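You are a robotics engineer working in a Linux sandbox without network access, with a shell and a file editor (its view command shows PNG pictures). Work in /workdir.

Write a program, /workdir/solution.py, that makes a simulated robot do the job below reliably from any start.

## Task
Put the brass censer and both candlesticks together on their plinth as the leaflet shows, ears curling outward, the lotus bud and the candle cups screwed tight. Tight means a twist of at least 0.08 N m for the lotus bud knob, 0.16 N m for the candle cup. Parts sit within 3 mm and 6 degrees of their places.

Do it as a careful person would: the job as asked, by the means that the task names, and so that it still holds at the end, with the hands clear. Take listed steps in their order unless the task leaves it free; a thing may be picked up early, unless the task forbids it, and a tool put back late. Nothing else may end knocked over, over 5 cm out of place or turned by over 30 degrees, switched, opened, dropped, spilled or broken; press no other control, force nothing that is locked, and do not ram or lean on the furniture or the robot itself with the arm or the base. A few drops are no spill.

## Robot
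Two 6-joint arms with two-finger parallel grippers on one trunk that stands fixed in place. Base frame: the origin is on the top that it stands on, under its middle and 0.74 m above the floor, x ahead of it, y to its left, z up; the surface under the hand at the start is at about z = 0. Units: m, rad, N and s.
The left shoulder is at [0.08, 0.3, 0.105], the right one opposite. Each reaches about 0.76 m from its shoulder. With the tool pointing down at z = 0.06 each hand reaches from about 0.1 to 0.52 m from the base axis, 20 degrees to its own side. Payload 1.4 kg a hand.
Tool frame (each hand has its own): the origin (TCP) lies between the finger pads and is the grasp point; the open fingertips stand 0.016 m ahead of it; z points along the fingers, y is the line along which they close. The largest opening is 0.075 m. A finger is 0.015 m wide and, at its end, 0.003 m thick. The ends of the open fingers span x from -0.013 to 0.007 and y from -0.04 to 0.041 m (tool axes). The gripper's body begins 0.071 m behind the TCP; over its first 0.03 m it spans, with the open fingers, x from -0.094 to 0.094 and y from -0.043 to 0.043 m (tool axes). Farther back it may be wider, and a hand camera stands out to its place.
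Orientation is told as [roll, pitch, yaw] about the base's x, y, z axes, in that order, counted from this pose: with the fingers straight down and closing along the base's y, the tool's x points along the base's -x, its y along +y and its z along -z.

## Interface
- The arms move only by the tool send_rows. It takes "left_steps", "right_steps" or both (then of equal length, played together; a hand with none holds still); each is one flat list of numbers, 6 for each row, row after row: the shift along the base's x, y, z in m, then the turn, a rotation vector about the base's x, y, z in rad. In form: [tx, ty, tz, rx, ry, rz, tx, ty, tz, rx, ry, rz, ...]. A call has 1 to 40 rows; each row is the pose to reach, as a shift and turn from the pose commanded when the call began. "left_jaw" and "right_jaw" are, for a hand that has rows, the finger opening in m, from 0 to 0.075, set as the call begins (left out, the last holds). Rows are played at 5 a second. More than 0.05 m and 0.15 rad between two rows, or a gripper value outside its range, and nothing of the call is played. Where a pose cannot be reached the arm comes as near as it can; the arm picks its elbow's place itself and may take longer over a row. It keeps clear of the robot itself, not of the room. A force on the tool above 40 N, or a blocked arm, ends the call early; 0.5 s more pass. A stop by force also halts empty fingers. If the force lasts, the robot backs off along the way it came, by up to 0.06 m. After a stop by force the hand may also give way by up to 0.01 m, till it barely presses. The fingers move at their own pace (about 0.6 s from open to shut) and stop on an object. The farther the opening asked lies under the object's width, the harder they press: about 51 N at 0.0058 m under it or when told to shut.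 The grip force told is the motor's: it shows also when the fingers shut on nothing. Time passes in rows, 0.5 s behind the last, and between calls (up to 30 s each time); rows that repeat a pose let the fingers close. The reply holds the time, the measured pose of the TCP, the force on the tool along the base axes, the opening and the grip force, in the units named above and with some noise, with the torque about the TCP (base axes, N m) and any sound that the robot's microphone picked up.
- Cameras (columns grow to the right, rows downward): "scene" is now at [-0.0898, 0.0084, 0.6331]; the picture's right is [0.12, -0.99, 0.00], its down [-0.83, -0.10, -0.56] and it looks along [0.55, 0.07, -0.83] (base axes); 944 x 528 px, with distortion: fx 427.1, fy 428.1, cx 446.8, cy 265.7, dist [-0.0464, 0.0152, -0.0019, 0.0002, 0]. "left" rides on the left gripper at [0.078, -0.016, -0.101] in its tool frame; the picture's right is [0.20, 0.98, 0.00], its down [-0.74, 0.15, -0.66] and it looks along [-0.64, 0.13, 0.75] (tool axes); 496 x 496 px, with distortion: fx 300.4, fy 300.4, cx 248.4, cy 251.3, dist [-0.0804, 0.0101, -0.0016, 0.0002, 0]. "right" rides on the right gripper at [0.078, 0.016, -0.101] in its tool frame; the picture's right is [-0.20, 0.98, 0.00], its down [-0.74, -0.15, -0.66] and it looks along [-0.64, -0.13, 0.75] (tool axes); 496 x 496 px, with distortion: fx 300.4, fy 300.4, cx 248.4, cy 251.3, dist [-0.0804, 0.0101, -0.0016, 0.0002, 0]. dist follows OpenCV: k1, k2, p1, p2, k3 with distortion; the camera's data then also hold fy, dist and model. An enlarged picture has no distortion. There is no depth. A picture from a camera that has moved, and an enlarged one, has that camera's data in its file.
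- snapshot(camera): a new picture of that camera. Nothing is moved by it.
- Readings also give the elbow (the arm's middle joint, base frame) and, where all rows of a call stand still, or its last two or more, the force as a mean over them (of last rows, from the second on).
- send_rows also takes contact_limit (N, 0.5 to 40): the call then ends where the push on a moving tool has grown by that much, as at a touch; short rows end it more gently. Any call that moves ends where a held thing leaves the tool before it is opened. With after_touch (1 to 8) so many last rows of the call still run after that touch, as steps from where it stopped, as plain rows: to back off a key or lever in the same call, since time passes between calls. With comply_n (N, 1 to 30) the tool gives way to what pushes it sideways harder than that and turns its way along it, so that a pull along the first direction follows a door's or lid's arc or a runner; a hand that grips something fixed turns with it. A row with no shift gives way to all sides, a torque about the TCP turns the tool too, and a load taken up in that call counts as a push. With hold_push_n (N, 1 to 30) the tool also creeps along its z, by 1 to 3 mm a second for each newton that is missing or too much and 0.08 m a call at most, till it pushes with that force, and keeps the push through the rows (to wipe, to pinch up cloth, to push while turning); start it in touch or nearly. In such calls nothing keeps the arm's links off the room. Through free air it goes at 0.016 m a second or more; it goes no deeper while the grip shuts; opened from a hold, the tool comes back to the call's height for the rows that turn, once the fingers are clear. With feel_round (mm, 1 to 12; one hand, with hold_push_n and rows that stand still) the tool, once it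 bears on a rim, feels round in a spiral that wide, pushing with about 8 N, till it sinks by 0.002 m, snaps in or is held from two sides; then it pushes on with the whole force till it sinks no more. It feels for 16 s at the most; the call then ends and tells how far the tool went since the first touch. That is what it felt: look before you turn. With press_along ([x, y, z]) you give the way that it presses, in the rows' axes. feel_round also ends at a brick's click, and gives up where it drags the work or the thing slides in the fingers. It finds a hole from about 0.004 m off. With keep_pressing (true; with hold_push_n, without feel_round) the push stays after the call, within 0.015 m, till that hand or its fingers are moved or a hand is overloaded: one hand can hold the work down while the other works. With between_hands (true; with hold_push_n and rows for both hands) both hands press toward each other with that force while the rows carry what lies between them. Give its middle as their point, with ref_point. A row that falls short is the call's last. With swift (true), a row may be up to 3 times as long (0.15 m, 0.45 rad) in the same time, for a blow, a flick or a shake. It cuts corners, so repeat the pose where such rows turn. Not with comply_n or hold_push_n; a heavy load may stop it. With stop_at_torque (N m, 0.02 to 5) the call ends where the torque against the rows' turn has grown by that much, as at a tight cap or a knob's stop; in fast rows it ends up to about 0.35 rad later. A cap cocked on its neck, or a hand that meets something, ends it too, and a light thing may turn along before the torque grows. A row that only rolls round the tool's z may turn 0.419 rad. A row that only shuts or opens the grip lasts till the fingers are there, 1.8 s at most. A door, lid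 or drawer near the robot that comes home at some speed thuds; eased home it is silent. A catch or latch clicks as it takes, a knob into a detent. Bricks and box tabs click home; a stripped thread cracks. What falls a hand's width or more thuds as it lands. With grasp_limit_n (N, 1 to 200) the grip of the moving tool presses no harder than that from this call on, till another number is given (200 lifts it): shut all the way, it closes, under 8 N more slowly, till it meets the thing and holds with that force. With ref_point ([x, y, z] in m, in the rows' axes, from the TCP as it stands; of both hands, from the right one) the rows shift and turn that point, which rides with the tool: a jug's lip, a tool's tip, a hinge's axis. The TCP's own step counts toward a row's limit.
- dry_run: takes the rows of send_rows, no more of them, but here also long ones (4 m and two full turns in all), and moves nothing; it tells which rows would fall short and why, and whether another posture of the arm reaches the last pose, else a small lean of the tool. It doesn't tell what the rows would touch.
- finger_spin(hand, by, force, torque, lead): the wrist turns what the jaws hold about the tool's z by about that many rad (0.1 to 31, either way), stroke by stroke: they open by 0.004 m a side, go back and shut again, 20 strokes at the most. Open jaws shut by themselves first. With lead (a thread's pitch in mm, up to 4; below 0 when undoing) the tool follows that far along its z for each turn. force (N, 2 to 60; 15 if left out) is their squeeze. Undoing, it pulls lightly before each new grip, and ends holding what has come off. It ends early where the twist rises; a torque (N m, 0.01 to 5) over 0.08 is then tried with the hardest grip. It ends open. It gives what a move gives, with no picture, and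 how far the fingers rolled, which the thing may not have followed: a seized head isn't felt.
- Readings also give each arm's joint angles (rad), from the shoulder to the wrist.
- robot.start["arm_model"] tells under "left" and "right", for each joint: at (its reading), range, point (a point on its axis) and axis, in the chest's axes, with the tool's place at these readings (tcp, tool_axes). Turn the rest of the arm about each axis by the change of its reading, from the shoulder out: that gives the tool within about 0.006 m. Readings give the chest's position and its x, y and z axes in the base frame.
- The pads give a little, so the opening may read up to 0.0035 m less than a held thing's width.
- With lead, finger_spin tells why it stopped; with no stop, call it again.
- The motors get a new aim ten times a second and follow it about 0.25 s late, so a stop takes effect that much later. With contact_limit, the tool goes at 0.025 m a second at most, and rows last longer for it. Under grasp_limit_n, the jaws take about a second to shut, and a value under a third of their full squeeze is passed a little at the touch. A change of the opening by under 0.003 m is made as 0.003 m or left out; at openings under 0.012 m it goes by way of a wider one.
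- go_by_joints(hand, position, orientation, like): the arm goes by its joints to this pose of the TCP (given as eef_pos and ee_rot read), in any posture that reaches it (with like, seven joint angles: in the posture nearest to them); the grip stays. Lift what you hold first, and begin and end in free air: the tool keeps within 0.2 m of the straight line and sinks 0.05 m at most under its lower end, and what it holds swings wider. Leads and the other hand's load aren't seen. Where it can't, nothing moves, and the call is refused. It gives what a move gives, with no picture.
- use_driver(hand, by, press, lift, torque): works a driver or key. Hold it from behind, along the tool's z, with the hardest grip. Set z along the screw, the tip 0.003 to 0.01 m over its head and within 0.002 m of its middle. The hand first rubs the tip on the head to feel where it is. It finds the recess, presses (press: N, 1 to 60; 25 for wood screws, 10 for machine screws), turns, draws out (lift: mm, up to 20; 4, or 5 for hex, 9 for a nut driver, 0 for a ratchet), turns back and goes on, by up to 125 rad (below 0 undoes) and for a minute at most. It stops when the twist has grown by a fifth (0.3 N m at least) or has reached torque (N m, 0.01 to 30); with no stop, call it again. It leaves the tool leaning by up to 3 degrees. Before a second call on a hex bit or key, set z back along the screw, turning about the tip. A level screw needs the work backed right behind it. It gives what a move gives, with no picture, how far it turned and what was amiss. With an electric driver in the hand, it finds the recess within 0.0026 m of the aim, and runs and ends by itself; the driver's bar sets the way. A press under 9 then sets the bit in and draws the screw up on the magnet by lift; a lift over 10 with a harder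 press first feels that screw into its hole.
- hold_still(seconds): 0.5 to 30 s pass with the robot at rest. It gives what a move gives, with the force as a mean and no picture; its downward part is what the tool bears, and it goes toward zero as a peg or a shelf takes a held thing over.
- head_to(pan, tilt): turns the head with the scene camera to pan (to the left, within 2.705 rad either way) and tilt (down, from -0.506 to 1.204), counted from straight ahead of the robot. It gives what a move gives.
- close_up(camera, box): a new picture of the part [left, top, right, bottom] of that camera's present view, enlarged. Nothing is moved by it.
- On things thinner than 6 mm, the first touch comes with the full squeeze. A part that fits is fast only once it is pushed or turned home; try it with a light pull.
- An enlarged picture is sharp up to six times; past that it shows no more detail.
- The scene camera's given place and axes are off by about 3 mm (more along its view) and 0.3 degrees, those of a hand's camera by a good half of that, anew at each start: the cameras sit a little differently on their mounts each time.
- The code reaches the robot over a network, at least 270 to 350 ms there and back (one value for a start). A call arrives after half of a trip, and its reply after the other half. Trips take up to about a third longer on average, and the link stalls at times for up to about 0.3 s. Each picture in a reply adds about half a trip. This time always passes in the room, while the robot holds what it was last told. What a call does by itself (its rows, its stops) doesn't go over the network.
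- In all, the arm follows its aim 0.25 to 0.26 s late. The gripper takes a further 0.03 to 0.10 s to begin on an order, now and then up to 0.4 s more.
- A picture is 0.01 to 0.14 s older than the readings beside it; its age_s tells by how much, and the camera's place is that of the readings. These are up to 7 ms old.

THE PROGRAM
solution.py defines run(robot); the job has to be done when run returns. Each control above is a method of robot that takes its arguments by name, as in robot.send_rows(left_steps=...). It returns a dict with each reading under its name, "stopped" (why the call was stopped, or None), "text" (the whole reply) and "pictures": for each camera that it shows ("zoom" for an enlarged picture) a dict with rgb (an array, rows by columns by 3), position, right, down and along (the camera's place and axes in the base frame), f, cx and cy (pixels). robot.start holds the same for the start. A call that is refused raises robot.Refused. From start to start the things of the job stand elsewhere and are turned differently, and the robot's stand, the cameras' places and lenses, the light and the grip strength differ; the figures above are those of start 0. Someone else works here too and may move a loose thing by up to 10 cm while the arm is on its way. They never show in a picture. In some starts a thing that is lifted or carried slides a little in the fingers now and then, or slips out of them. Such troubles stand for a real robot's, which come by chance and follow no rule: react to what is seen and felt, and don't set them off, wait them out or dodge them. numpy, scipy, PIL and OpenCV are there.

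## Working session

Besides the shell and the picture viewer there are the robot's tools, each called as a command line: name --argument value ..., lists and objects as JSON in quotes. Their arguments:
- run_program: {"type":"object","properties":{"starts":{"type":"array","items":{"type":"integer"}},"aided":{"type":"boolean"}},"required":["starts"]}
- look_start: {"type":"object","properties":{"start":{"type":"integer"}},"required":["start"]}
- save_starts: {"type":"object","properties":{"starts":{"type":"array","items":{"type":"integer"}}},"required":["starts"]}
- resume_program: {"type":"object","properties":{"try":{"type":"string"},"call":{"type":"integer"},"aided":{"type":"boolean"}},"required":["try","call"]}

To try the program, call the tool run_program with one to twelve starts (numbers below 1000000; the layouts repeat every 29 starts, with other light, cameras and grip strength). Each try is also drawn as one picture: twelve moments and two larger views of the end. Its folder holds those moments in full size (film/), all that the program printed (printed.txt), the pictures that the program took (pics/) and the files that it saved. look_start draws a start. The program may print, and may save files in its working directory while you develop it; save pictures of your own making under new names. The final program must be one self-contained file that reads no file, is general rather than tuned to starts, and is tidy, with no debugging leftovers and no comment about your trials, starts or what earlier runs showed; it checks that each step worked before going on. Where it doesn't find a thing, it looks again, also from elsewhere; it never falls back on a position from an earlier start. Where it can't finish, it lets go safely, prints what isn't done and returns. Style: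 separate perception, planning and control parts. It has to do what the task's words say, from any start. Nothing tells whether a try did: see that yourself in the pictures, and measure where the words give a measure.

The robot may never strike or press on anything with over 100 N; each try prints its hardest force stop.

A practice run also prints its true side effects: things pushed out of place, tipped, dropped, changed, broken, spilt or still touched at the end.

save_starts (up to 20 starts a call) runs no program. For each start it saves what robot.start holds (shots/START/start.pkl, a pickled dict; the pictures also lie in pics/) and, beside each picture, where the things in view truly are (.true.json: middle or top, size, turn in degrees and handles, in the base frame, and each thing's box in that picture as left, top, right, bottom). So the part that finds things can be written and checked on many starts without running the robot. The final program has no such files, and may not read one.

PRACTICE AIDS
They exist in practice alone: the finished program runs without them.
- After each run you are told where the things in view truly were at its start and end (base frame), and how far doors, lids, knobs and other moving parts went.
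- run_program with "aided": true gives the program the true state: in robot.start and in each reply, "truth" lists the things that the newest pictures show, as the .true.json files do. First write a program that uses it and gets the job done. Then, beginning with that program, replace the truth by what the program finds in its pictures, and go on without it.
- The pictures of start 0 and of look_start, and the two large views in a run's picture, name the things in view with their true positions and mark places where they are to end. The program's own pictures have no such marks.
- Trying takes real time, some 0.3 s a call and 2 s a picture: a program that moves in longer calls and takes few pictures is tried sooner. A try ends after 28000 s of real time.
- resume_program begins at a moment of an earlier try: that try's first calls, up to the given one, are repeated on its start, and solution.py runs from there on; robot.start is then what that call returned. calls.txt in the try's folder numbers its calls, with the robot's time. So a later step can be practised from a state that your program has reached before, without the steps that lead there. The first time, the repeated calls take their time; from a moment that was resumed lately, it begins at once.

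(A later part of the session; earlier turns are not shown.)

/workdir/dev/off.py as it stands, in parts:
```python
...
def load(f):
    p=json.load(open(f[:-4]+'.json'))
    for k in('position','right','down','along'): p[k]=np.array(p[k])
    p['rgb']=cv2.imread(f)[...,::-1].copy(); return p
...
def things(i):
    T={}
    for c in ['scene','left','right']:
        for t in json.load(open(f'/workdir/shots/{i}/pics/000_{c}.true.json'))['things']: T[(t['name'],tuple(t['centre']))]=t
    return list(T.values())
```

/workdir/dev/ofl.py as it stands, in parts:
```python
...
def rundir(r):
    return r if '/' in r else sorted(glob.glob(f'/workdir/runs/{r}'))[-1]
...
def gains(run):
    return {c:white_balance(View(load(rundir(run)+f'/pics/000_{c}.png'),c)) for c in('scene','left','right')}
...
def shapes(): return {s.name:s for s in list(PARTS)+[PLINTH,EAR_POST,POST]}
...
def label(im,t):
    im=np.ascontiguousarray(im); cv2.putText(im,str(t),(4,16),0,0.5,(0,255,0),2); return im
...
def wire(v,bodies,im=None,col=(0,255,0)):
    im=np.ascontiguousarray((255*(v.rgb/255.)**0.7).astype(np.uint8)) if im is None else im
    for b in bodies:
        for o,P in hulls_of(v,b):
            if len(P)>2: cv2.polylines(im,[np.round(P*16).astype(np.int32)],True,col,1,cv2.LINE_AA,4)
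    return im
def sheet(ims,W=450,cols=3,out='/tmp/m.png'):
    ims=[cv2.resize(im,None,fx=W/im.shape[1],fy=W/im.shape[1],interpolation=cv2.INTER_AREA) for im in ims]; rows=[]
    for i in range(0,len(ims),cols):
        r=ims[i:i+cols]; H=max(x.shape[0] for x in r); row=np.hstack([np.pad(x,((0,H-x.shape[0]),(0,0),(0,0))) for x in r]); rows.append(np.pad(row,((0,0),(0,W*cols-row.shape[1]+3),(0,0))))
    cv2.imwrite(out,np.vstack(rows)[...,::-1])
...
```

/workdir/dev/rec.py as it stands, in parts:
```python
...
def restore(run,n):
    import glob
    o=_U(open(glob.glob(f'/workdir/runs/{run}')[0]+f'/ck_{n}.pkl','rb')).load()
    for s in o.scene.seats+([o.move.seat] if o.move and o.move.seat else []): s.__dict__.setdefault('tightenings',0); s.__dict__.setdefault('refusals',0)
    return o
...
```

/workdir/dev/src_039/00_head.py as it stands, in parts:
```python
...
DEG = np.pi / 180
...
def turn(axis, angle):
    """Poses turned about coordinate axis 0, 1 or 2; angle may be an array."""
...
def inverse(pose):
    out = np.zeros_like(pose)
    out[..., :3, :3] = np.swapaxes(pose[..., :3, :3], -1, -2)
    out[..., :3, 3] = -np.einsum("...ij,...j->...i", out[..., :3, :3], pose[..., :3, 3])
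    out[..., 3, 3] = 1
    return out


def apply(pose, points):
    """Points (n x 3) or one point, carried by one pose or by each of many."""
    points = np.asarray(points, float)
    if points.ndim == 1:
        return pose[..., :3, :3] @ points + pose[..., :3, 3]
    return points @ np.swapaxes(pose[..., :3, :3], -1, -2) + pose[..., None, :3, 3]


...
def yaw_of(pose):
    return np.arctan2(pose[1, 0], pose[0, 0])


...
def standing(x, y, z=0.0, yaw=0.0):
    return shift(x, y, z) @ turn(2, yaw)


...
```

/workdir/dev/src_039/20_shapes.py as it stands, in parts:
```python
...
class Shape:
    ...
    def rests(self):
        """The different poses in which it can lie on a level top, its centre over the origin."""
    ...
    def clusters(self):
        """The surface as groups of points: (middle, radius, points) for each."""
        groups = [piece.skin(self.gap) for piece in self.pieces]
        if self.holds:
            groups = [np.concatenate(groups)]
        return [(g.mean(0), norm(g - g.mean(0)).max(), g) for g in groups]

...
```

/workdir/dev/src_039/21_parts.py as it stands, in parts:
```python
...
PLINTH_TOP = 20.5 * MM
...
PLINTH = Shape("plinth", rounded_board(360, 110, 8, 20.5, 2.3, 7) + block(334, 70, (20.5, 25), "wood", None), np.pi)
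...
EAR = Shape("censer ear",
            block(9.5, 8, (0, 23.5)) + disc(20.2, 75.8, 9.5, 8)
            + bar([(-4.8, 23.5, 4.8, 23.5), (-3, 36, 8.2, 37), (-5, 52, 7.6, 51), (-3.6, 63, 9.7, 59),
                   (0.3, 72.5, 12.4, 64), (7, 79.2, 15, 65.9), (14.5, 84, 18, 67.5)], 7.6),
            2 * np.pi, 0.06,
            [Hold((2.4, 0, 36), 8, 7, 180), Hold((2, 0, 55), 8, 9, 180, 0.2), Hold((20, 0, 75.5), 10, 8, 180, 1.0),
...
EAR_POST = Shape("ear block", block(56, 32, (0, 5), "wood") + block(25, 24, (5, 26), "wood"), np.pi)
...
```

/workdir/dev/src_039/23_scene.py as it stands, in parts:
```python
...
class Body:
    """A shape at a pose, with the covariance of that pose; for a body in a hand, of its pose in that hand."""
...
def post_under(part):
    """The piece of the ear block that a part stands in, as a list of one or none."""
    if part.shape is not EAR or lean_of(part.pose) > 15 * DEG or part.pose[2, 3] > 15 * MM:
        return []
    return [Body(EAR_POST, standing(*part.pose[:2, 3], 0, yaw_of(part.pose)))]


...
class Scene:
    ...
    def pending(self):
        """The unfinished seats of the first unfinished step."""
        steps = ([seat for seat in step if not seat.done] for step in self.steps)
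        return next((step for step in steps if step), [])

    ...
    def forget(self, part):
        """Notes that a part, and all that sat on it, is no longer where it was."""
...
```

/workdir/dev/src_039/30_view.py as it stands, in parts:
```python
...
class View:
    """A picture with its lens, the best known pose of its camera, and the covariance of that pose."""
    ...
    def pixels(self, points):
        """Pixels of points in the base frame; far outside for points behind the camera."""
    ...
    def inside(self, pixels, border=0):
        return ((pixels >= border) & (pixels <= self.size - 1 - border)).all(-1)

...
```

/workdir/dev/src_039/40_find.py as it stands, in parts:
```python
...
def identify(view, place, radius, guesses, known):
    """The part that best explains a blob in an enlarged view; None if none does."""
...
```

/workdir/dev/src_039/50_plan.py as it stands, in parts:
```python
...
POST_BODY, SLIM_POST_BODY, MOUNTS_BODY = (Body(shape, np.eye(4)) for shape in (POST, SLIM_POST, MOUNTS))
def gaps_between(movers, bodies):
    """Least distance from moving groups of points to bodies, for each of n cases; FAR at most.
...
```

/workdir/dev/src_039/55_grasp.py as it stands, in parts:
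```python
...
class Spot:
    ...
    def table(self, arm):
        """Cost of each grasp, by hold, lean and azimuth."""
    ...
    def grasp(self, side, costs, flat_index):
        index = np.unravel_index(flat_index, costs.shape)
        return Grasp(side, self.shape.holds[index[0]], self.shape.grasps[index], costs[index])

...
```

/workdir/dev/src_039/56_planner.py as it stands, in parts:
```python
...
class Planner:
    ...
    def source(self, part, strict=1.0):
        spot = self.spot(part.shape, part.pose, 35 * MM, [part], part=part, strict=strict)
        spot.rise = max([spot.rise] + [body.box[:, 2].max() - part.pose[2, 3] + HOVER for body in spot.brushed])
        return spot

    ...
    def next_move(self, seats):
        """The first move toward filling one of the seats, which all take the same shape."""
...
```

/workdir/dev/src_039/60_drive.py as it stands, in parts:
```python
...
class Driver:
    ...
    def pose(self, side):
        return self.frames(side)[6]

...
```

```bash
cd /workdir && cat src/75_hands.py
```

```text
# =============================================================================
# Control: taking, seating and screwing
# =============================================================================

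class Hands:
    """The work at the parts. engaged tells which hands are at one, with the hold that each uses."""

    STAND_OFF = 0.12
    LIGHT_PRESS, FIRM_PRESSES, PUSHES = 3.0, (16.0, 21.0, 25.0), (1.5, 2.5, 3.5, 4.5, 5.5)

    def __init__(self, driver, scene, mover, lookout, planner):
        self.driver, self.scene, self.mover, self.lookout, self.planner = driver, scene, mover, lookout, planner
        self.engaged, self.free_height = {}, None

    def glide(self, side, pose, *arguments, **options):
        self.mover.check(side, self.driver.glide(side, pose, *arguments, **options))

    def approach(self, side, tool, jaw=None):
        """Takes a hand to a pose, and looks from a way off whether things still stand as known."""
        arm = self.driver.arms[side]
        route = self.mover.route(side, arm.solve(tool, 0.0, self.driver.payload[side]), jaw or 0.0)
        far = np.flatnonzero(norm(arm.forward(route)[:, :3, 3] - tool[:3, 3]) > self.STAND_OFF)
        pause = min(far[-1] + 1, len(route) - 1) if len(far) else 0
        if pause:
            self.mover.follow(side, route[:pause], jaw and min(jaw, self.driver.width(side)))
        if self.lookout.review(side, tool[:3, 3]):
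            raise Trouble("things have been moved")
        self.mover.follow(side, route[pause:], jaw)

    def enter(self, grasp, tool):
        """Brings the open fingers around a part from in front of it."""
        side = grasp.side
        if norm(apply(inverse(tool), self.driver.pose(side)[:3, 3])[:2]) > 5 * MM:
            self.glide(side, self.mover.backed_off(side, tool))
        self.engaged[side] = grasp.hold
        self.glide(side, tool @ shift(z=-12 * MM))
        for _ in range(3):
            self.glide(side, tool, 0.006)
            if norm(difference(self.driver.pose(side), tool)[:3]) < 1.8 * MM:
                break

    def check_width(self, side, hold, name):
        log("  shut", self.driver.width(side), self.driver.readings[side + "_gripper_force"])  #D
        if abs(self.driver.width(side) + MM - hold.width) > 4.5 * MM:
            raise Trouble(f"the fingers have not shut on the {name}")

    def shut_on(self, part, grasp):
        """Grips a measured part; returns the grip."""
        side, tool = grasp.side, part.pose @ grasp.pose
        self.enter(grasp, tool)
        log("  at grasp", mm(difference(self.driver.pose(side), tool)))  #D
        pose = inverse(self.driver.pose(side)) @ part.pose
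        self.mover.check(side, self.driver.set_jaw(side, 0.0))
        self.check_width(side, grasp.hold, part.shape.name)
        pose[1, 3] -= apply(pose, grasp.hold.point)[1]
        self.driver.load_point[side] = apply(pose, part.shape.centre)
        return Grip(side, part, grasp.hold, pose)

    def open_and_leave(self, side):
        """Takes all force off a part, opens the fingers, and backs off along them."""
        here, hold = self.driver.pose(side), self.engaged.pop(side)
        self.driver.trim[side] = np.zeros(6)
        self.driver.glide(side, here, learn=False, payload=0.0)
        self.driver.set_jaw(side, hold.parting)
        self.glide(side, self.mover.backed_off(side, here), learn=False)

    def get_clear(self):
        """Takes the hands away from the parts that they are at; a gripped part is lifted free."""
        for side in list(self.engaged):
            if self.mover.grip(side):
                here = self.driver.pose(side)
                del self.engaged[side]
                self.glide(side, shift(z=max(self.free_height - here[2, 3], 0)) @ here, 0.006,
                           payload=self.scene.grip.part.shape.mass)
            else:
                self.open_and_leave(side)

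    def take(self, move):
        """Picks a loose part up."""
        part, grasp, side = move.part, move.grasp, move.grasp.side
        self.mover.park(OTHER[side])
        with self.planner.trying(side, part.pose @ grasp.pose):
            self.approach(side, self.mover.backed_off(side, part.pose @ grasp.pose), grasp.hold.opening)
            self.lookout.locate(part)
            spot, tool = self.planner.source(part, 0.2), part.pose @ grasp.pose
            if not np.isfinite(spot.costs(self.driver.arms[side], grasp.hold, tool[None], spot.strict)[0]):
                raise Trouble(f"the {part.shape.name} needs another grasp")
            if not self.driver.can_reach(side, [tool, shift(z=spot.rise) @ tool]):
                raise Trouble(f"the {side} hand does not get at the {part.shape.name} this way")
            grip = self.shut_on(part, grasp)
            self.scene.forget(part)
            self.scene.fixtures += post_under(part)
            part.times_taken += 1
            self.scene.grip, self.free_height = grip, tool[2, 3] + spot.rise
            self.glide(side, shift(z=spot.rise) @ tool, 0.008, payload=part.shape.mass)
            log("  lifted", mm(difference(self.driver.pose(side), shift(z=spot.rise) @ tool)), self.driver.width(side))  #D
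            self.lookout.measure_grip()
            self.mend_slide(grip, spot)
            if spot.snug:
                self.shed_block(grip, spot, tool)
            del self.engaged[side]

    def mend_slide(self, grip, spot):
        """If a part slid in the fingers as it was lifted: lifts it higher, or sets it back if it is barely held."""
        side, here = grip.side, self.driver.pose(grip.side)
        *aside, lift = (grip.part.pose - spot.pose)[:3, 3]
        if lift > spot.rise - 7 * MM:
            return
        log("SLID", np.round(aside, 4), round(lift, 4), round(grip.bite, 4))  #D
        in_line = norm(np.array(aside)) < 3 * MM or lift < 0.018 or not spot.snug
        if in_line and (grip.bite < 5 * MM or (spot.snug and lift < 0.018)):
            self.glide(side, shift(z=-max(lift, 0)) @ here, 0.004, learn=False)
            grip.part.pose = spot.pose
            self.scene.fill(Seat(spot.shape), grip.part)
            raise Trouble(f"the {spot.shape.name} slid in the fingers")
        self.free_height = here[2, 3] + spot.rise - lift
        self.glide(side, shift(z=spot.rise - lift) @ here, 0.006)

    def shed_block(self, grip, spot, tool):
        """If the light block has come up with an ear, sets it down again and rocks the ear out of it."""
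        side, mouth = grip.side, standing(*spot.pose[:2, 3], EAR_POST.high[2] / 2, yaw_of(spot.pose))
        for rocking in 3 * DEG, 6 * DEG, None:
            if not self.lookout.block_hangs(grip):
                return
            self.glide(side, tool, 0.006, learn=False)
            if rocking:
                heights = np.arange(0, 0.024, 0.0008)
                angles = rocking * np.sin(heights / 0.0008 * np.pi / 3)
                lifts = np.array([shift(z=height) for height in heights])
                poses = lifts @ mouth @ turn(0, angles) @ turn(1, angles / 2) @ inverse(mouth) @ tool
                arm = self.driver.arms[side]
                self.mover.check(side, self.driver.trace(side, poses[arm.margin(arm.solve(poses)) > 0]))
                self.glide(side, shift(z=spot.rise) @ tool, 0.008)
        grip.part.pose = spot.pose
        self.scene.fill(Seat(EAR), grip.part)
        raise Trouble("the ear sticks in its block")

    def hand_over(self, handover):
        """Passes the gripped part to the other hand."""
        giver, taking, part = self.scene.grip.side, handover.taking, self.scene.grip.part
        self.mover.park(taking.side)
        self.mover.travel(giver, self.driver.arms[giver].solve(handover.tool))
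        self.lookout.measure_grip()
        before = self.driver.arms[taking.side].solve(part.pose @ taking.pose @ shift(z=-BACK_OFF))
        self.mover.travel(taking.side, before, taking.hold.opening)
        with self.planner.trying_in_air(taking.hold):
            grip = self.shut_on(self.lookout.sight_offered(taking.side), taking)
        self.engaged[giver], grip.part = self.scene.grip.hold, part
        self.scene.grip = grip
        del self.engaged[taking.side]
        self.glide(taking.side, self.driver.pose(taking.side), learn=False, payload=part.shape.mass)
        self.open_and_leave(giver)
        self.lookout.measure_grip()

    def put(self, seat, spin, sweep):
        """Brings the gripped part to a seat, lowers it home, and lets it go."""
        grip, side = self.scene.grip, self.scene.grip.side
        arm = self.driver.arms[side]

        def tool(height, aside=(0, 0)):
            pose = seat.raised(height) @ shift(*aside) @ turn(2, spin)
            return arm.eased(pose @ inverse(grip.pose), pose[:3, 3], seat.sway * height)

        self.mover.park(OTHER[side])
        if seat.is_socket:
            self.lookout.measure_turn(seat.base)
        arrivals = np.array([tool(seat.entry + height) for height in (26 * MM, 20 * MM, 14 * MM, HOVER)])
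        q = arm.solve(arrivals)
        roomy = (arm.margin(q) > JOINT_MARGIN) & (self.mover.gaps(side, np.nan_to_num(q)) > LEAST_GAP)
        with self.planner.trying(side, tool(0)):
            self.approach(side, arrivals[np.argmax(roomy) if roomy.any() else -1])
        if seat.base:
            ways = [tool(seat.entry + 3 * MM), tool(0), tool(0) @ shift(z=-BACK_OFF)]
            ways += [seat.pose @ turn(2, spin - share * sweep) @ inverse(grip.pose) for share in (0.5, 1) if seat.twist]
            self.lookout.watch(seat, Body(seat.shape, ways[0] @ grip.pose), side, ways)
        if seat.is_socket:
            self.lookout.measure_turn(seat.base)
        self.lookout.measure_grip(seat if seat.base else None)
        if not np.isfinite(self.planner.target(seat).costs(arm, grip.hold, tool(0)[None], strict=0.2)[0]):
            raise Trouble(f"the {seat.shape.name} has shifted in the fingers")
        self.engaged[side], self.free_height = grip.hold, tool(seat.entry + HOVER)[2, 3]
        for aside in seat.taps():
            if seat.base:
                self.line_up(seat, functools.partial(tool, aside=aside))
            if self.lower(seat, functools.partial(tool, aside=aside)):
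                break
            self.glide(side, tool(seat.entry + 5 * MM), 0.006, learn=False, payload=seat.shape.mass)
        else:
            seat.refusals += 1
            raise Trouble(f"the {seat.shape.name} does not go into its seat")
        if seat.is_socket:
            with contextlib.suppress(Trouble):
                self.square_up(grip, seat.base)
        grip.part.pose = self.driver.pose(side) @ grip.pose
        self.scene.fill(seat, grip.part)
        seat.tight = False
        if seat.twist:
            self.turn(seat, Grasp(side, grip.hold, inverse(grip.pose)), spin, spin - sweep, self.LIGHT_PRESS)
        self.open_and_leave(side)
        if seat.base:
            self.lookout.inspect(seat)
        else:
            self.lookout.locate(grip.part)

    def line_up(self, seat, tool):
        """Holds the gripped part just over its seat, until the pictures show it in line."""
        grip, side = self.scene.grip, self.scene.grip.side

        def miss():
            return difference(self.driver.pose(side) @ grip.pose, tool(seat.entry) @ grip.pose)

        self.glide(side, tool(seat.entry + 6 * MM), 0.004)
        for _ in range(4):
            for height in (4 * MM, 2.5 * MM, 2.5 * MM, 2.5 * MM, 2.5 * MM):
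                if miss()[2] < 4.5 * MM and norm(miss()[:2]) < 0.75 * seat.play:
                    break
                self.glide(side, tool(seat.entry + height), 0.004)
                log("   settle", mm(miss()))  #D
            self.lookout.measure_grip(seat)
            log("  miss", mm(miss()), self.driver.width(side))  #D
            if norm(miss()[:2]) < seat.play and norm(miss()[3:]) < 1.5 * DEG:
                return

    def lower(self, seat, tool):
        """Lowers the gripped part. Returns whether it went home, or onto its thread."""
        grip, side = self.scene.grip, self.scene.grip.side

        def height():
            return (self.driver.pose(side) @ grip.pose)[2, 3] - seat.pose[2, 3]

        for stage in np.arange(seat.entry - 7 * MM, 5 * MM, -30 * MM):
            self.glide(side, tool(stage), 0.003 if stage > seat.entry - 0.01 else 0.006, learn=False)
            log("  down", round(stage / MM), mm(difference(self.driver.pose(side), tool(stage))))  #D
            if height() > stage + 4.5 * MM:
                return False
        self.glide(side, tool(seat.thread - 2 * MM), 0.004, learn=False, payload=-0.1, late=True)
        log("  home", mm(difference(self.driver.pose(side), tool(seat.thread))), self.driver.readings[side + "_wrist_force"])  #D
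        if not seat.base or seat.entry > 20 * MM:
            return not seat.base or -5 * MM < height() < 5.5 * MM
        self.lookout.measure_grip(seat)
        log("  depth", (np.array(seat.error(grip.part)) / [MM, MM, DEG]).round(1), round(lean_of(grip.part.pose) / DEG, 1))  #D
        corners = apply(inverse(seat.pose) @ grip.part.pose, seat.shape.corners[seat.shape.corners[:, 2] == 0])
        return height() < seat.thread + 1.1 * MM if seat.thread else corners[:, 2].max() < seat.entry - 2 * MM

    def square_up(self, grip, seat):
        """Turns the bowl in a seat into line with the plinth, by the gripped ear in its socket.

        Screwing the bud down leaves the bowl at one end of its play.
        """
        side, bowl = grip.side, seat.part

        def bearing():
            x, y, _ = apply(inverse(bowl.pose) @ self.driver.pose(side), grip.pose[:3, 3])
            return np.arctan2(y, x)

        for _ in range(4):
            askew, before = self.scene.askew(bowl), bearing()
            if abs(askew) < 0.7 * DEG:
                return
            self.glide(side, spun(bowl, -askew) @ inverse(bowl.pose) @ self.driver.pose(side), 0.0015)
            log("  square", round(askew / DEG, 1), round(wrap(bearing() - before) / DEG, 1), self.driver.readings[side + "_wrist_force"])  #D
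            self.scene.spin(seat, wrap(bearing() - before))
            self.lookout.measure_turn(seat)

    def stroke_poses(self, seat, grasp, azimuths):
        return seat.raised(seat.error(seat.part)[1]) @ turn(2, azimuths) @ grasp.pose

    def turn(self, seat, grasp, begin, end, press, limit=None, push=np.zeros(3)):
        """Shuts on a screwed part and turns it clockwise, pressing down.

        With a limit (N m) the turn ends where the twist reaches it. Returns whether it did.
        A push (N) to the side is made to act at the underside of the part's base, so as not to tip that.
        """
        side, load = grasp.side, -press / GRAVITY
        point = -seat.offset[:3, 3] if push.any() else grasp.hold.point
        self.driver.load_point[side], self.driver.load_axis[side] = apply(inverse(grasp.pose), point), UP - push / press
        start = self.stroke_poses(seat, grasp, np.full(6, begin))
        loads = np.interp(range(6), (2, 5), (self.driver.payload[side], load))
        self.mover.check(side, self.driver.trace(side, start, loads, jaw=0.0))
        self.check_width(side, grasp.hold, seat.shape.name)
        azimuths = np.linspace(begin, end, int((begin - end) / (0.05 if limit else 0.125)) + 2)[1:]
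        stopped = self.driver.trace(side, self.stroke_poses(seat, grasp, azimuths), stop_at_torque=limit or 0.7)
        local = inverse(seat.pose) @ self.driver.pose(side) @ inverse(grasp.pose)
        log("  turn", press, limit, round(begin / DEG), round(end / DEG), round(wrap(yaw_of(local) - end) / DEG), (local[:3, 3] / MM).round(1), round(lean_of(local) / DEG, 1), stopped, self.driver.readings[side + "_wrist_force"], self.driver.readings[side + "_moment"], self.driver.width(side))  #D
        turned = wrap(begin - yaw_of(local))
        sunk = min(max(turned, 0) / (2 * np.pi) * PITCH, max(seat.error(seat.part)[1], 0))
        seat.part.pose = seat.part.pose @ shift(z=-sunk)
        if stopped and not (limit and "torque" in stopped):
            self.mover.check(side, stopped)
        return bool(stopped) and turned < 25 * DEG

    def come_round(self, seat, stroke, azimuth):
        """Lets a screwed part go, and takes the open hand around it to an azimuth."""
        grasp, side = stroke.grasp, stroke.grasp.side
        middle = (stroke.begin + stroke.end) / 2
        now = middle + wrap(yaw_of(inverse(seat.pose) @ self.driver.pose(side) @ inverse(grasp.pose)) - middle)
        if self.driver.payload[side]:
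            loads = np.linspace(self.driver.payload[side], 0, 3)[1:]
            self.mover.check(side, self.driver.trace(side, self.stroke_poses(seat, grasp, np.full(2, now)), loads))
        azimuths = np.r_[[now] * 3, np.linspace(now, azimuth, int(abs(azimuth - now) / 0.13) + 2)[1:], azimuth]
        poses = self.stroke_poses(seat, grasp, azimuths)
        self.mover.check(side, self.driver.trace(side, poses, jaw=grasp.hold.opening))

    @contextlib.contextmanager
    def around(self, seat, press, longest):
        """Keeps open fingers around a screwed part for a while; gives the stroke that they are to make."""
        stroke = self.planner.stroke(seat, press, longest)
        if stroke is None:
            raise Trouble(f"no hand can turn the {seat.shape.name}")
        grasp, side = stroke.grasp, stroke.grasp.side
        log("STROKE", side, press, round(np.arccos(-grasp.pose[2, 2]) / DEG), (np.array([stroke.entry, stroke.begin, stroke.end]) / DEG).round(), round(stroke.cost, 1))  #D
        self.mover.park(OTHER[side])
        tools = self.stroke_poses(seat, grasp, np.r_[stroke.entry, np.linspace(stroke.begin, stroke.end, 4)])
        with self.planner.trying(side, tools[0]):
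            self.approach(side, self.mover.backed_off(side, tools[0]), grasp.hold.opening)
            self.lookout.watch(seat, seat.part, side, tools)
            self.lookout.inspect(seat)
            self.enter(grasp, self.stroke_poses(seat, grasp, stroke.entry))
            yield stroke
            self.come_round(seat, stroke, stroke.entry)
            self.open_and_leave(side)

    def run_down(self, seat):
        """Screws a part down lightly, until it is seen to sit on its base."""
        with self.around(seat, self.LIGHT_PRESS, 10) as stroke:
            each, idle = (stroke.begin - stroke.end) / (2 * np.pi) * PITCH, 0
            while (height := seat.error(seat.part)[1]) > 0.5 * MM and idle < 2:
                count = int(min(6, np.ceil(height / each)))
                for _ in range(count):
                    self.come_round(seat, stroke, stroke.begin)
                    self.turn(seat, stroke.grasp, stroke.begin, stroke.end, self.LIGHT_PRESS * (1 + idle))
                self.come_round(seat, stroke, stroke.entry)
                self.lookout.inspect(seat)
                idle += height - seat.error(seat.part)[1] < 0.3 * count * each
        if height > seat.thread - MM:
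            self.scene.fill(Seat(seat.shape), seat.part)
        if height > 1.5 * MM:
            raise Trouble(f"the {seat.shape.name} does not screw down")

    def centre(self, seat, stroke):
        """Draws the censer to the middle of its play by its tight bud, in short clockwise turns with a growing push."""
        way = np.zeros(3)
        for push in self.PUSHES:
            self.come_round(seat, stroke, stroke.entry)
            self.lookout.inspect(seat)
            gap = (self.scene.plinth.part.pose - seat.pose)[:3, 3] * [1, 1, 0]
            log("  CENTRE", push, (-gap[:2] / MM).round(1), truth_offsets())  #D
            if norm(gap) < 1.2 * MM or gap @ way < 0:
                return
            way = unit(gap)
            self.come_round(seat, stroke, stroke.begin)
            self.scene.carry(seat, shift(*gap / 2))
            end = max(stroke.begin - 20 * DEG, stroke.end)
            self.turn(seat, stroke.grasp, stroke.begin, end, self.LIGHT_PRESS, push=push * way)

    def tighten(self, seat):
        """Screws a part home, pressing so that what it sits on bears the twist, until that is felt twice."""
        if seat.error(seat.part)[1] > 0.8 * MM:
            self.run_down(seat)
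        felt, press = 0, self.FIRM_PRESSES[seat.tightenings % len(self.FIRM_PRESSES)]
        seat.tightenings += 1
        with self.around(seat, press, 5) as stroke:
            for _ in range(12):
                self.come_round(seat, stroke, stroke.begin)
                held = self.turn(seat, stroke.grasp, stroke.begin, stroke.end, press, 1.3 * seat.twist)
                felt = felt + 1 if held else max(felt - 0.5, 0)
                if felt >= 2:
                    self.come_round(seat, stroke, stroke.begin)
                    self.turn(seat, stroke.grasp, stroke.begin, stroke.end, press, 2.2 * seat.twist)
                    if seat.shape is KNOB:
                        self.centre(seat, stroke)
                    break
        self.lookout.inspect(seat)
        seat.tight = felt >= 2 and seat.error(seat.part)[1] < 1.2 * MM
        if not seat.tight:
            raise Trouble(f"the {seat.shape.name} is not felt to be tight")
```

```bash
cd /workdir && sed -n 600,645p runs/039_start174/calls.txt | tr '\n' ';' ; cat dev/off.py | head -30
cat > /tmp/e174.py <<'E'
exec(open('/workdir/dev/ofl.py').read())
job=restore('035_start116',622); sc,pl=job.scene,job.planner
ear=[b for b in sc.loose if b.shape is EAR][0]
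print('ear',ear.pose[:3,3],yaw_of(ear.pose)/DEG)
for b in sc.things(): print(b.shape.name,b.pose[:3,3],round(yaw_of(b.pose)/DEG))
for r in EAR.rests: print(r[2,:3],apply(r,EAR.centre))
print(EAR.middle,EAR.centre)
E
python3 /tmp/e174.py
```

```text
600 1045.2 s close_up;601 1045.7 s close_up;602 1047.8 s head_to;603 1048.1 s snapshot;604 1050.2 s head_to;605 1050.5 s snapshot;606 1053.2 s head_to;607 1053.5 s snapshot;608 1054.3 s snapshot;609 1055.2 s close_up;610 1055.6 s close_up;611 1056.1 s close_up;612 1058.3 s head_to;613 1058.6 s snapshot;614 1060.7 s head_to;615 1061.0 s snapshot;616 1063.7 s head_to;617 1064.0 s snapshot;618 1064.8 s snapshot;619 1065.6 s close_up;620 1066.1 s close_up;621 1066.6 s close_up;622 1068.7 s head_to;623 1069.0 s snapshot;624 1071.1 s head_to;625 1071.4 s snapshot;626 1074.1 s head_to;627 1074.4 s snapshot;628 1075.3 s snapshot;629 1076.2 s close_up;630 1076.6 s close_up;631 1077.1 s close_up;632 1079.2 s head_to;633 1079.6 s snapshot;634 1081.7 s head_to;635 1082.0 s snapshot;636 1084.7 s head_to;637 1085.0 s snapshot;638 1085.9 s snapshot;639 1086.7 s close_up;640 1087.2 s close_up;641 1087.7 s close_up;642 1089.8 s head_to;643 1090.1 s snapshot;644 1092.2 s head_to;645 1092.5 s snapshot;import json,glob,pickle,cv2,numpy as np,os,sys
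sys.path.insert(0,'/workdir/dev')
from kin import *
np.set_printoptions(precision=4,suppress=True,linewidth=200)
def load(f):
    p=json.load(open(f[:-4]+'.json'))
    for k in('position','right','down','along'): p[k]=np.array(p[k])
    p['rgb']=cv2.imread(f)[...,::-1].copy(); return p
def project(pic,P):
    P=np.atleast_2d(P)-pic['position']; z=P@pic['along']; x=P@pic['right']/z; y=P@pic['down']/z
    if 'dist' in pic:
        k1,k2,p1,p2,k3=pic['dist']; r=x*x+y*y; f=1+k1*r+k2*r*r
        x,y=x*f+2*p1*x*y+p2*(r+2*x*x),y*f+p1*(r+2*y*y)+2*p2*x*y
    return np.c_[pic['cx']+pic['f']*x,pic['cy']+pic.get('fy',pic['f'])*y]
def montage(ims,cols,out,size=None):
    if size: ims=[cv2.resize(i,size,interpolation=cv2.INTER_AREA) for i in ims]
    H=max(i.shape[0] for i in ims); W=max(i.shape[1] for i in ims)
    ims=[np.pad(i,((0,H-i.shape[0]),(0,W-i.shape[1]),(0,0))) for i in ims]
    while len(ims)%cols: ims.append(ims[0]*0)
    cv2.imwrite(out,np.vstack([np.hstack(ims[i:i+cols]) for i in range(0,len(ims),cols)])[...,::-1])
def things(i):
    T={}
    for c in ['scene','left','right']:
        for t in json.load(open(f'/workdir/shots/{i}/pics/000_{c}.true.json'))['things']: T[(t['name'],tuple(t['centre']))]=t
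    return list(T.values())
ear [ 0.2394 -0.161   0.0051] -87.06232856466474
drip pan [0.4415 0.4681 0.    ] 0
drip pan [ 0.424  -0.4176  0.    ] -1
plain neck [0.2184 0.4622 0.    ] 0
censer ear [ 0.2394 -0.161   0.0051] -87
candle cup [ 0.4188 -0.1942  0.    ] 0
plain neck [ 0.4696 -0.3037  0.    ] 0
candle cup [0.1812 0.2115 0.    ] 4
fluted stem [0.2658 0.5344 0.    ] -1
fluted stem [ 0.1233 -0.3689  0.    ] -1
leaflet [0.5959 0.0946 0.    ] 0
ear block [ 0.2849 -0.1596  0.    ] -87
plinth [ 0.2583 -0.0194  0.    ] 169
censer stand [ 0.2577 -0.0178  0.0205] 168
candlestick foot [ 0.3878 -0.0451  0.0205] -11
candlestick foot [0.1291 0.0055 0.0205] -117
censer bowl [ 0.2577 -0.0178  0.0655] -12
censer lid [ 0.2577 -0.0178  0.1335] 48
lotus bud [ 0.2577 -0.0178  0.1686] -103
censer ear [ 0.2063 -0.0072  0.095 ] 165
ear block [ 0.2394 -0.161   0.    ] -87
[0. 0. 1.] [0.     0.     0.0512]
[-0.948   0.      0.3183] [0.     0.     0.0138]
[1.     0.     0.0048] [0.     0.     0.0124]
[0. 1. 0.] [0.    0.    0.004]
[ 0. -1.  0.] [0.    0.    0.004]
[-0.3827  0.     -0.9239] [0.    0.    0.037]
[0.0123 0.     0.0427] [0.0074 0.     0.0512]
```

```bash
cd /workdir && ls runs/039_start174/pics | sed -n '/^62[0-9]/p;/^63[0-9]/p' | grep png | tr '\n' ' '
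cat > /tmp/e174.py <<'E'
exec(open('/workdir/dev/ofl.py').read())
job=restore('035_start116',622); sc,pl=job.scene,job.planner
ear=[b for b in sc.loose if b.shape is EAR][0]
sc.fixtures+=post_under(ear); sc.forget(ear)
run='/workdir/runs/039_start174'
g=gains(run)
def V(n,k):
    v=View(load(f'{run}/pics/{n}_{k}.png'),'scene'); v.rgb=cv2.transform(v.rgb,np.diag(g['scene'])); return v
ims=[]
for n in (629,630,631,637,638,639,640,641):
    try: v=V(n,'zoom')
    except Exception as e: continue
    place=np.array([0.236,-0.121,0.008])
    if not v.inside(v.pixels(place[None])).all(): continue
    part=identify(v,place,0.04,[(EAR,r) for r in EAR.rests],sc.things())
    print(n,part and (part.pose,part.support))
    ims.append(label(wire(v,([part] if part else [])+[b for b in sc.things() if b.shape is EAR_POST]),n))
    if part: pickle.dump(part.pose,open(f'/tmp/ear_{n}.pkl','wb'))
sheet(ims,W=500,cols=3,out='/tmp/m.png')
E
python3 /tmp/e174.py
```

```text
620_zoom.png 626_scene.png 627_zoom.png 628_scene.png 629_zoom.png 630_zoom.png 631_zoom.png 633_scene.png 635_scene.png 636_zoom.png 637_zoom.png 639_scene.png 630 (array([[-0.9556,  0.027 , -0.2935,  0.2682],
       [-0.2878,  0.1303,  0.9488, -0.1552],
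       [ 0.0638,  0.9911, -0.1167,  0.0036],
       [ 0.    ,  0.    ,  0.    ,  1.    ]]), 0.7469695183518488)
631 None
637 (array([[-0.9524,  0.033 , -0.3032,  0.2639],
       [-0.2978,  0.1137,  0.9478, -0.1565],
       [ 0.0657,  0.993 , -0.0985,  0.0035],
       [ 0.    ,  0.    ,  0.    ,  1.    ]]), 0.7361026938341904)
```

```bash
cd /workdir && cat > /tmp/e174b.py <<'E'
exec(open('/workdir/dev/ofl.py').read())
job=restore('035_start116',622); sc,pl=job.scene,job.planner
pl.missed=collections.Counter(); pl.shunned=[]
ear=[b for b in sc.loose if b.shape is EAR][0]
sc.fixtures+=post_under(ear); sc.forget(ear)
fit=pickle.load(open('/tmp/ear_637.pkl','rb'))
true=fit.copy(); true[:3,3]+=np.array([0.236,-0.121,0.008])-apply(fit,EAR.middle)
flat=standing(0,0,0,0)@EAR.rests[3]
best=min((turn(2,a)@flat for a in np.arange(0,6.28,0.01)),key=lambda p:abs(p[:3,:3]-fit[:3,:3]).sum())
best[:2,3]+=np.array([0.236,-0.121])-apply(best,EAR.middle)[:2]
for name,pose in (('fit',fit),('true',true),('flat',best)):
    part=Body(EAR,pose); sc.loose.append(part)
    print(name,pose[:3,3],'lowest',apply(pose,EAR.corners)[:,2].min().round(4))
    for strict in (1,0.35):
        s=pl.source(part,strict)
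        for side,arm in pl.arms.items():
            t=s.table(arm); print('  ',strict,side,np.isfinite(t).sum((1,2)),t.min().round(1))
    try:
        m=pl.next_move(sc.pending()); print('  move',m.grasp.side,EAR.holds.index(m.grasp.hold),m.cost)
    except Trouble as e: print('  ',e)
    sc.forget(part)
E
python3 /tmp/e174b.py; sed -n '/^def likely_bodies/,/^def merged/p' src/40_find.py
```

```text
fit [ 0.2639 -0.1565  0.0035] lowest -0.0077
   1 left [0 0 0 0 0 0 0 0] inf
   1 right [0 0 0 0 0 0 0 0] inf
   0.35 left [0 0 0 0 0 0 0 0] inf
   0.35 right [0 0 0 0 0 0 0 0] inf
   no hand can get at the censer ear
true [ 0.2607 -0.1577  0.0114] lowest 0.0002
   1 left [0 0 0 0 0 0 0 0] inf
   1 right [0 0 0 2 0 1 0 0] 3.7
   0.35 left [0 0 0 0 0 0 0 0] inf
   0.35 right [0 0 0 2 1 1 0 0] 3.7
  move right 3 17.295139695463867
flat [ 0.2607 -0.1579  0.004 ] lowest -0.0
   1 left [0 0 0 0 0 0 0 0] inf
   1 right [0 0 0 0 0 2 0 0] 6.1
   0.35 left [0 0 0 0 1 0 0 0] 6.0
   0.35 right [0 0 0 2 0 2 0 0] 6.1
  move right 5 15.660960730990713
def likely_bodies(view, place, radius, guesses, known):
    """Slides each guess, a (shape, rest), over a blob. Returns the best matches, and the best of each shape."""
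    scale = 750
    patch = view.patch(view.pixels(place), int((2 * radius + 0.03) * scale), scale / view.scale_at(place))
    level = np.clip((tint(patch.rgb, "brass") - 0.35) / 0.55, 0, 1)
    unseen = (silhouette(patch, [body for body in known if body.shape.look != "wood"]) > 0) | ~patch.rgb.any(2)
    level[unseen] = 0.4
    spot = np.array(np.mgrid[:len(level), :len(level)]) - len(level) / 2
    blob = max((level * ~unseen)[np.hypot(*spot) < 1.2 * radius * scale].sum(), 1)
    matches = []
    for shape, rest in guesses:
        height, ranked = apply(rest, shape.centre)[2], []
        start = view.on_level(view.pixels(place), height)[0]
        for pose in shape.turned(rest, 15 * DEG):
            body = Body(shape, shift(*(start - apply(pose, shape.centre))[:2]) @ pose)
            mask = brass_mask(patch, body)
            left, top, width, tall = cv2.boundingRect(grown(mask, 5))
            mask = mask[top:top + tall, left:left + width].astype(np.float32)
            if not 0 < mask.sum() < 4 * blob:
                continue
            rim = mask - cv2.GaussianBlur(mask, (0, 0), 2.0)
            fill = cv2.matchTemplate(level, mask, cv2.TM_CCORR) / mask.sum()
            score = cv2.matchTemplate(level, rim, cv2.TM_CCORR) / (rim * mask).sum() * fill
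            score += 0.3 * fill * min(mask.sum() / blob, 1)
            rows, columns = np.mgrid[:len(score), :len(score[0])]
            score[np.hypot(columns - left, rows - top) > (radius + 0.01) * scale] = 0
            _, best, _, corner = cv2.minMaxLoc(score)
            moved = patch.on_level(patch.pixels(start) + corner - [left, top], height)[0]
            ranked.append((best, Body(shape, shift(*(moved - start)) @ body.pose)))
        ranked.sort(key=lambda match: -match[0])
        turned_round = [match for match in ranked[2:] if (match[1].pose @ inverse(ranked[0][1].pose))[0, 0] < -0.5]
        matches += [ranked[:2] + turned_round[:1]] * bool(ranked)
    matches.sort(key=lambda group: -group[0][0])
    shapes = [group[0][1].shape for group in matches]
    groups = [group for rank, group in enumerate(matches) if rank < 3 or shapes[rank] not in shapes[:rank]]
    return [body for score, body in sum(groups, []) if score > max(0.3, 0.5 * matches[0][0][0])]


def brass_shown(view, bodies, others):
    """For each body: how much of it shows beside all else, how much of that is brass, and how much bare ground."""
    masks = [brass_mask(view, body) for body in bodies]
    alone = sum(masks, silhouette(view, [other for other in others if other.shape.look != "wood"])) == 1
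    shares = []
    for body, mask in zip(bodies, masks):
        colours = view.rgb[alone & (mask > 0)]
        shown = len(colours) / max(mask.sum(), 1) * view.inside(view.pixels(body.box)).mean()
        brass = tint(colours, "brass") > 0.5
        bare = table_coloured(colours.astype(float)) | (~brass & (tint(colours, "wood") > 0.8))
        shares.append((shown, brass.sum() / max(len(colours), 1), bare.sum() / max(len(colours), 1)))
    return shares


def settle_on(view, body, known):
    """Fits a guess at a resting part to a view; its support also tells whether it lies on brass and in the open."""
    tilt = 0.3 if lean_of(body.pose) < DEG else 2 if post_under(body) else 8
    others, centre = known + post_under(body), shift(*body.shape.centre)
    start = body.pose @ centre
    for refits in range(3):
        before, body.pose, body.doubt = body.support, start @ inverse(centre), spread(4, 4, 1.5, tilt, tilt, 10)
        fit_bodies([body], [view], others, 3 * MM)
        start = nudge(start, difference(body.pose @ centre, start) * [1, 1, 0, 0, 0, 1])
        if not max(before, 0.3) + 0.03 < body.support < SURE + 0.1:
            break
    body.support *= min(1.0, brass_shown(view, [body], others)[0][1] / 0.75, body.shown / 0.62) - 0.025 * refits
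    return body


def spun(body, angle):
    """A body's pose turned about the vertical through its middle."""
    return shift(*body.middle) @ turn(2, angle) @ shift(*-body.middle) @ body.pose


def identify(view, place, radius, guesses, known):
    """The part that best explains a blob in an enlarged view; None if none does."""
    bodies = [settle_on(view, body, known) for body in likely_bodies(view, place, radius, guesses, known)]
    best = max(bodies, key=lambda body: body.support, default=None)
    if best and best.shape.period and LIKELY < best.support < SURE + 0.1:
        bodies += [settle_on(view, Body(best.shape, spun(best, yaw * DEG)), known) for yaw in (-10, -5, 5, 10)]
    brass = tint(view.smooth, "brass") > 0.5
    return max((body for body in bodies if body.support > SURE), default=None,
               key=lambda body: body.evidence * brass[brass_mask(view, body) > 0].sum())


def merged(bodies, frame):
```

View /tmp/m.png

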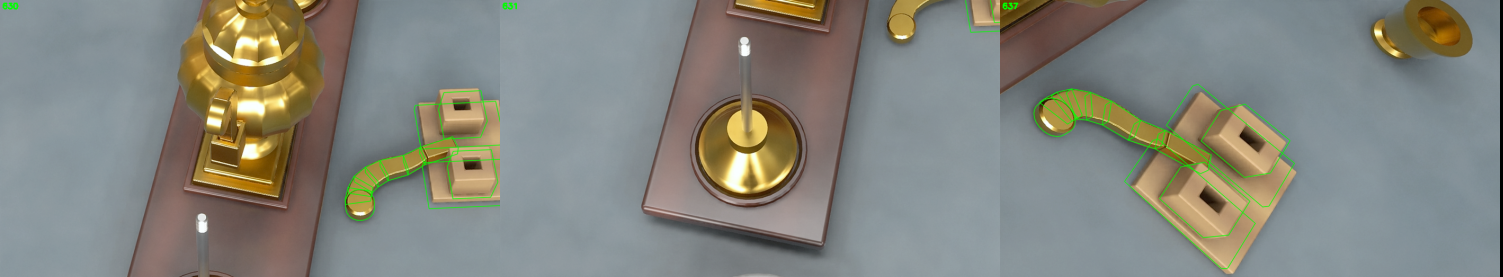

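```bash
cd /workdir && cat dev/ed.py; cat dev/final.sh; cat dev/mk.sh; nproc; for d in runs/03[0-7]_start*; do n=$(grep -c "MOVE censer ear" $d/log.txt 2>/dev/null); echo -n "$(basename $d):$n "; done; echo; sed -n '/^class View/,/^def level_grid/p' src/30_view.py
```

```text
def sub(f,a,b,c=1):
    f=f if '/' in f else __import__('glob').glob(f'/workdir/src/{f}*')[0]
    s=open(f).read(); assert a in s,(f,a); open(f,'w').write(s.replace(a,b,c))
def between(f,a,b,new):
    f=f if '/' in f else __import__('glob').glob(f'/workdir/src/{f}*')[0]
    s=open(f).read(); i=s.index(a); j=s.index(b,i+1) if b else len(s); open(f,'w').write(s[:i]+new+s[j:])
#!/bin/bash
cd /workdir; cat src/[0-8]*.py | grep -v '#D$' > solution.py; python3 -m py_compile solution.py; python3 dev/unused.py solution.py; wc solution.py; md5sum solution.py; date
#!/bin/bash
cd /workdir; cat src/[0-8]*.py dev/rec.py "$@" > solution.py; python3 -m py_compile solution.py; date
2
030_start55:2 030_start60:2 030_start68:2 030_start69:2 030_start71:2 030_start72:2 030_start77:2 030_start78:2 030_start83:2 030_start91:2 031_start83: 032_start100:2 032_start101:2 032_start107:2 032_start112:2 032_start80:2 032_start86:2 032_start89:2 032_start93:2 032_start97:2 032_start98:2 033_start116:2 033_start117:2 033_start119:2 033_start120:2 033_start121:2 033_start123:2 033_start124:2 033_start125:2 033_start128:2 033_start131:2 034_start132: 034_start133: 034_start134: 034_start135: 034_start137: 034_start139: 034_start140: 034_start142: 034_start143: 034_start147: 035_start116:2 035_start120:2 035_start123:2 035_start131:2 035_start134:2 035_start135:2 035_start139:2 035_start143:2 036_start150: 036_start151: 036_start153: 036_start156: 036_start159: 036_start161: 036_start164: 036_start167: 036_start170: 036_start173: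 037_start159:0 
class View:
    """A picture with its lens, the best known pose of its camera, and the covariance of that pose."""

    def __init__(self, picture, camera, pose=None, q=None, lag=0.0):
        self.rgb = picture.get("rgb")
        self.camera, self.q, self.lag = camera, q, lag
        self.told = told_pose(picture)
        self.pose = self.told if pose is None else pose
        self.doubt = spread(0.3, 0.3, 0.3, 0.03, 0.03, 0.03)
        self.focal = np.array([picture["f"], picture.get("fy", picture["f"])], float)
        self.centre = np.array([picture["cx"], picture["cy"]], float)
        self.distortion = np.array(picture.get("dist", np.zeros(5)), float)
        self.size = np.array(self.rgb.shape[1::-1])
        self.slopes = {}

    def smooth(self):
        return cv2.GaussianBlur(self.rgb.astype(np.float32), (0, 0), 0.7)

    @property
    def eye(self):
        return self.pose[:3, 3]

    def scale_at(self, point):
        """Pixels to a metre at a point."""
        return self.focal[0] / max(norm(point - self.eye), 0.05)

    def patch(self, middle, half, factor):
        """The square of this view around a pixel, scaled by factor; half is half its new side."""
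        patch = copy.copy(self)
        corner = np.asarray(middle) * factor - half
        patch.size = np.full(2, 2 * half)
        source = cv2.GaussianBlur(self.rgb, (0, 0), 0.4 / factor) if factor < 0.7 else self.rgb
        patch.rgb = patch.smooth = cv2.warpAffine(source, np.c_[np.eye(2) * factor, -corner], patch.size.tolist())
        patch.focal, patch.centre, patch.slopes = self.focal * factor, self.centre * factor - corner, {}
        return patch

    def zoomed(self, pose, point, span):
        """This lens at another pose, enlarged to show about span (m) around a point."""
        view, local = copy.copy(self), apply(inverse(pose), point)
        view.pose, view.distortion, view.focal = pose, np.zeros(5), self.size * local[2] / span
        view.centre = self.size / 2 - view.focal * local[:2] / local[2]
        return view

    def colours_at(self, points):
        """The colours at a grid of points; black where they are out of view."""
        return cv2.remap(self.smooth, self.pixels(points).astype(np.float32), None, cv2.INTER_LINEAR)

    def pixels(self, points):
        """Pixels of points in the base frame; far outside for points behind the camera."""
        local = apply(inverse(self.pose), points)
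        flat = np.clip(local[..., :2] / np.maximum(local[..., 2:], 1e-3), -3, 3)
        if self.distortion.any():
            k1, k2, p1, p2, k3 = self.distortion
            x, y = flat[..., 0], flat[..., 1]
            r = np.minimum(x * x + y * y, 2.0)
            flat = flat * (1 + r * (k1 + r * (k2 + r * k3)))[..., None] + np.stack(
                [2 * p1 * x * y + p2 * (r + 2 * x * x), p1 * (r + 2 * y * y) + 2 * p2 * x * y], -1)
        return np.where(local[..., 2:] > 1e-3, flat * self.focal + self.centre, -1e4)

    def inside(self, pixels, border=0):
        return ((pixels >= border) & (pixels <= self.size - 1 - border)).all(-1)

    def flatten(self, pixels):
        """Pixels as undistorted points on the plane z = 1 of the camera."""
        flat = (np.asarray(pixels, float).reshape(-1, 1, 2) - self.centre) / self.focal
        return cv2.undistortPointsIter(flat, np.eye(3), self.distortion, None, None, (3, 30, 1e-9))[:, 0]

    def rays(self, pixels):
        flat = self.flatten(pixels)
        return unit(np.c_[flat, np.ones(len(flat))]) @ self.pose[:3, :3].T

    def on_level(self, pixels, height=0.0):
        """Where the rays through pixels meet the level plane at height."""
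        rays = self.rays(pixels)
        return self.eye + rays * ((height - self.eye[2]) / np.minimum(rays[:, 2], -1e-3))[:, None]


def level_grid(xs, ys, step, height):
```

```bash
cd /workdir && cat > dev/drop_test.py <<'E'
exec(open('/workdir/dev/ofl.py').read())
import re
def log(*a): pass
def ck_before(run,name,k):
    last=None;seen=0
    for l in open(rundir(run)+'/log.txt'):
        if 'CHECKPOINT' in l: last=int(l.split()[3])
        if 'MOVE '+name in l:
            seen+=1
            if seen==k: return last
def drops(run,shape,k,count,rng):
    job=restore(run,ck_before(run,shape.name,k)); sc,pl=job.scene,job.planner
    pl.missed=collections.Counter(); pl.shunned=[]
    seats=sc.pending()
    if seats[0].shape is not shape: return
    part=[b for b in sc.loose if b.shape is shape][0]
    sc.fixtures+=post_under(part); sc.forget(part)
    rests=sorted(shape.rests,key=lambda r:apply(r,shape.centre)[2])
    rests=[r for r in rests if apply(r,shape.centre)[2]<1.6*apply(rests[0],shape.centre)[2]]
    n=0
    for _ in range(3000):
        t=rng.choice([0,0,rng.random(),1])
        xy=part.pose[:2,3]*(1-t)+seats[0].pose[:2,3]*t+rng.normal(0,0.04,2)
        for z in (0,PLINTH_TOP+0.001):
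            pose=standing(*xy,z,rng.uniform(0,6.28))@rests[rng.integers(len(rests))]
            pl_local=apply(inverse(sc.plinth.part.pose),apply(pose,shape.centre))
            if z and not (abs(pl_local[0])<0.175 and abs(pl_local[1])<0.05): continue
            th=[b for b in sc.things()+[POST_BODY] if not (z and b.shape is PLINTH)]
            if gaps_between([(pose[None],shape.clusters[0],0.0)],th)[0]>0.0005: break
        else: continue
        b=Body(shape,pose); sc.loose.append(b)
        yield job,b,bool(z)
        sc.forget(b); n+=1
        if n==count: return
if __name__=='__main__':
    shape=shapes()[sys.argv[1]]; k=int(sys.argv[2]); count=int(sys.argv[3]); tot=collections.Counter()
    runs=[os.path.basename(r) for r in sorted(glob.glob('/workdir/runs/03[23]_start*'))]
    if len(sys.argv)>4: runs=runs[int(sys.argv[4])::2]
    for run in runs:
        row=''
        for job,b,onp in drops(run,shape,k,count,np.random.default_rng(1)):
            s=job.planner.source(b,0.35); ok=any(np.isfinite(s.table(a)).any() for a in job.driver.arms.values())
            tot[onp,ok]+=1; row+=('p' if ok else 'P') if onp else '.' if ok else 'X'
        print(run,row,flush=True)
    print(tot)
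E
(python3 dev/drop_test.py "censer ear" 2 20 0 > /tmp/d0.txt 2>&1 &  python3 dev/drop_test.py "censer ear" 2 20 1 > /tmp/d1.txt 2>&1; wait); cat /tmp/d0.txt /tmp/d1.txt
```

```text
032_start100 Pp.P..Xp.Ppp...pppp.
032_start107 PP...pp.P...P...pp..
032_start80 p...p.....X..pX..p..
032_start89 p................Pp.
032_start97 p...p..P....P...P.p.
033_start116 pPpp...Pp..p........
033_start119 Ppp.X.........Pp.Pp.
033_start121 P.p.........P.....p.
033_start124 .p.......X...P......
033_start128 pPP....P.pp......pX.
Counter({(False, True): 135, (True, True): 37, (True, False): 22, (False, False): 6})
032_start101 Pp.P..X..P.........P
032_start112 P.p.XP...XXX.......P
032_start86 pPP.......X....P.P..
032_start93 pP....P.....P......p
032_start98 .p...P.....Pp.pp.Xp.
033_start117 PPpPPp..p......p...P
033_start120 p...p........PP...p.
033_start123 P.p.X.......p..p....
033_start125 pPpp.P.....p..pX....
033_start131 pPP.P.P...P......P..
Counter({(False, True): 133, (True, False): 32, (True, True): 26, (False, False): 9})
```

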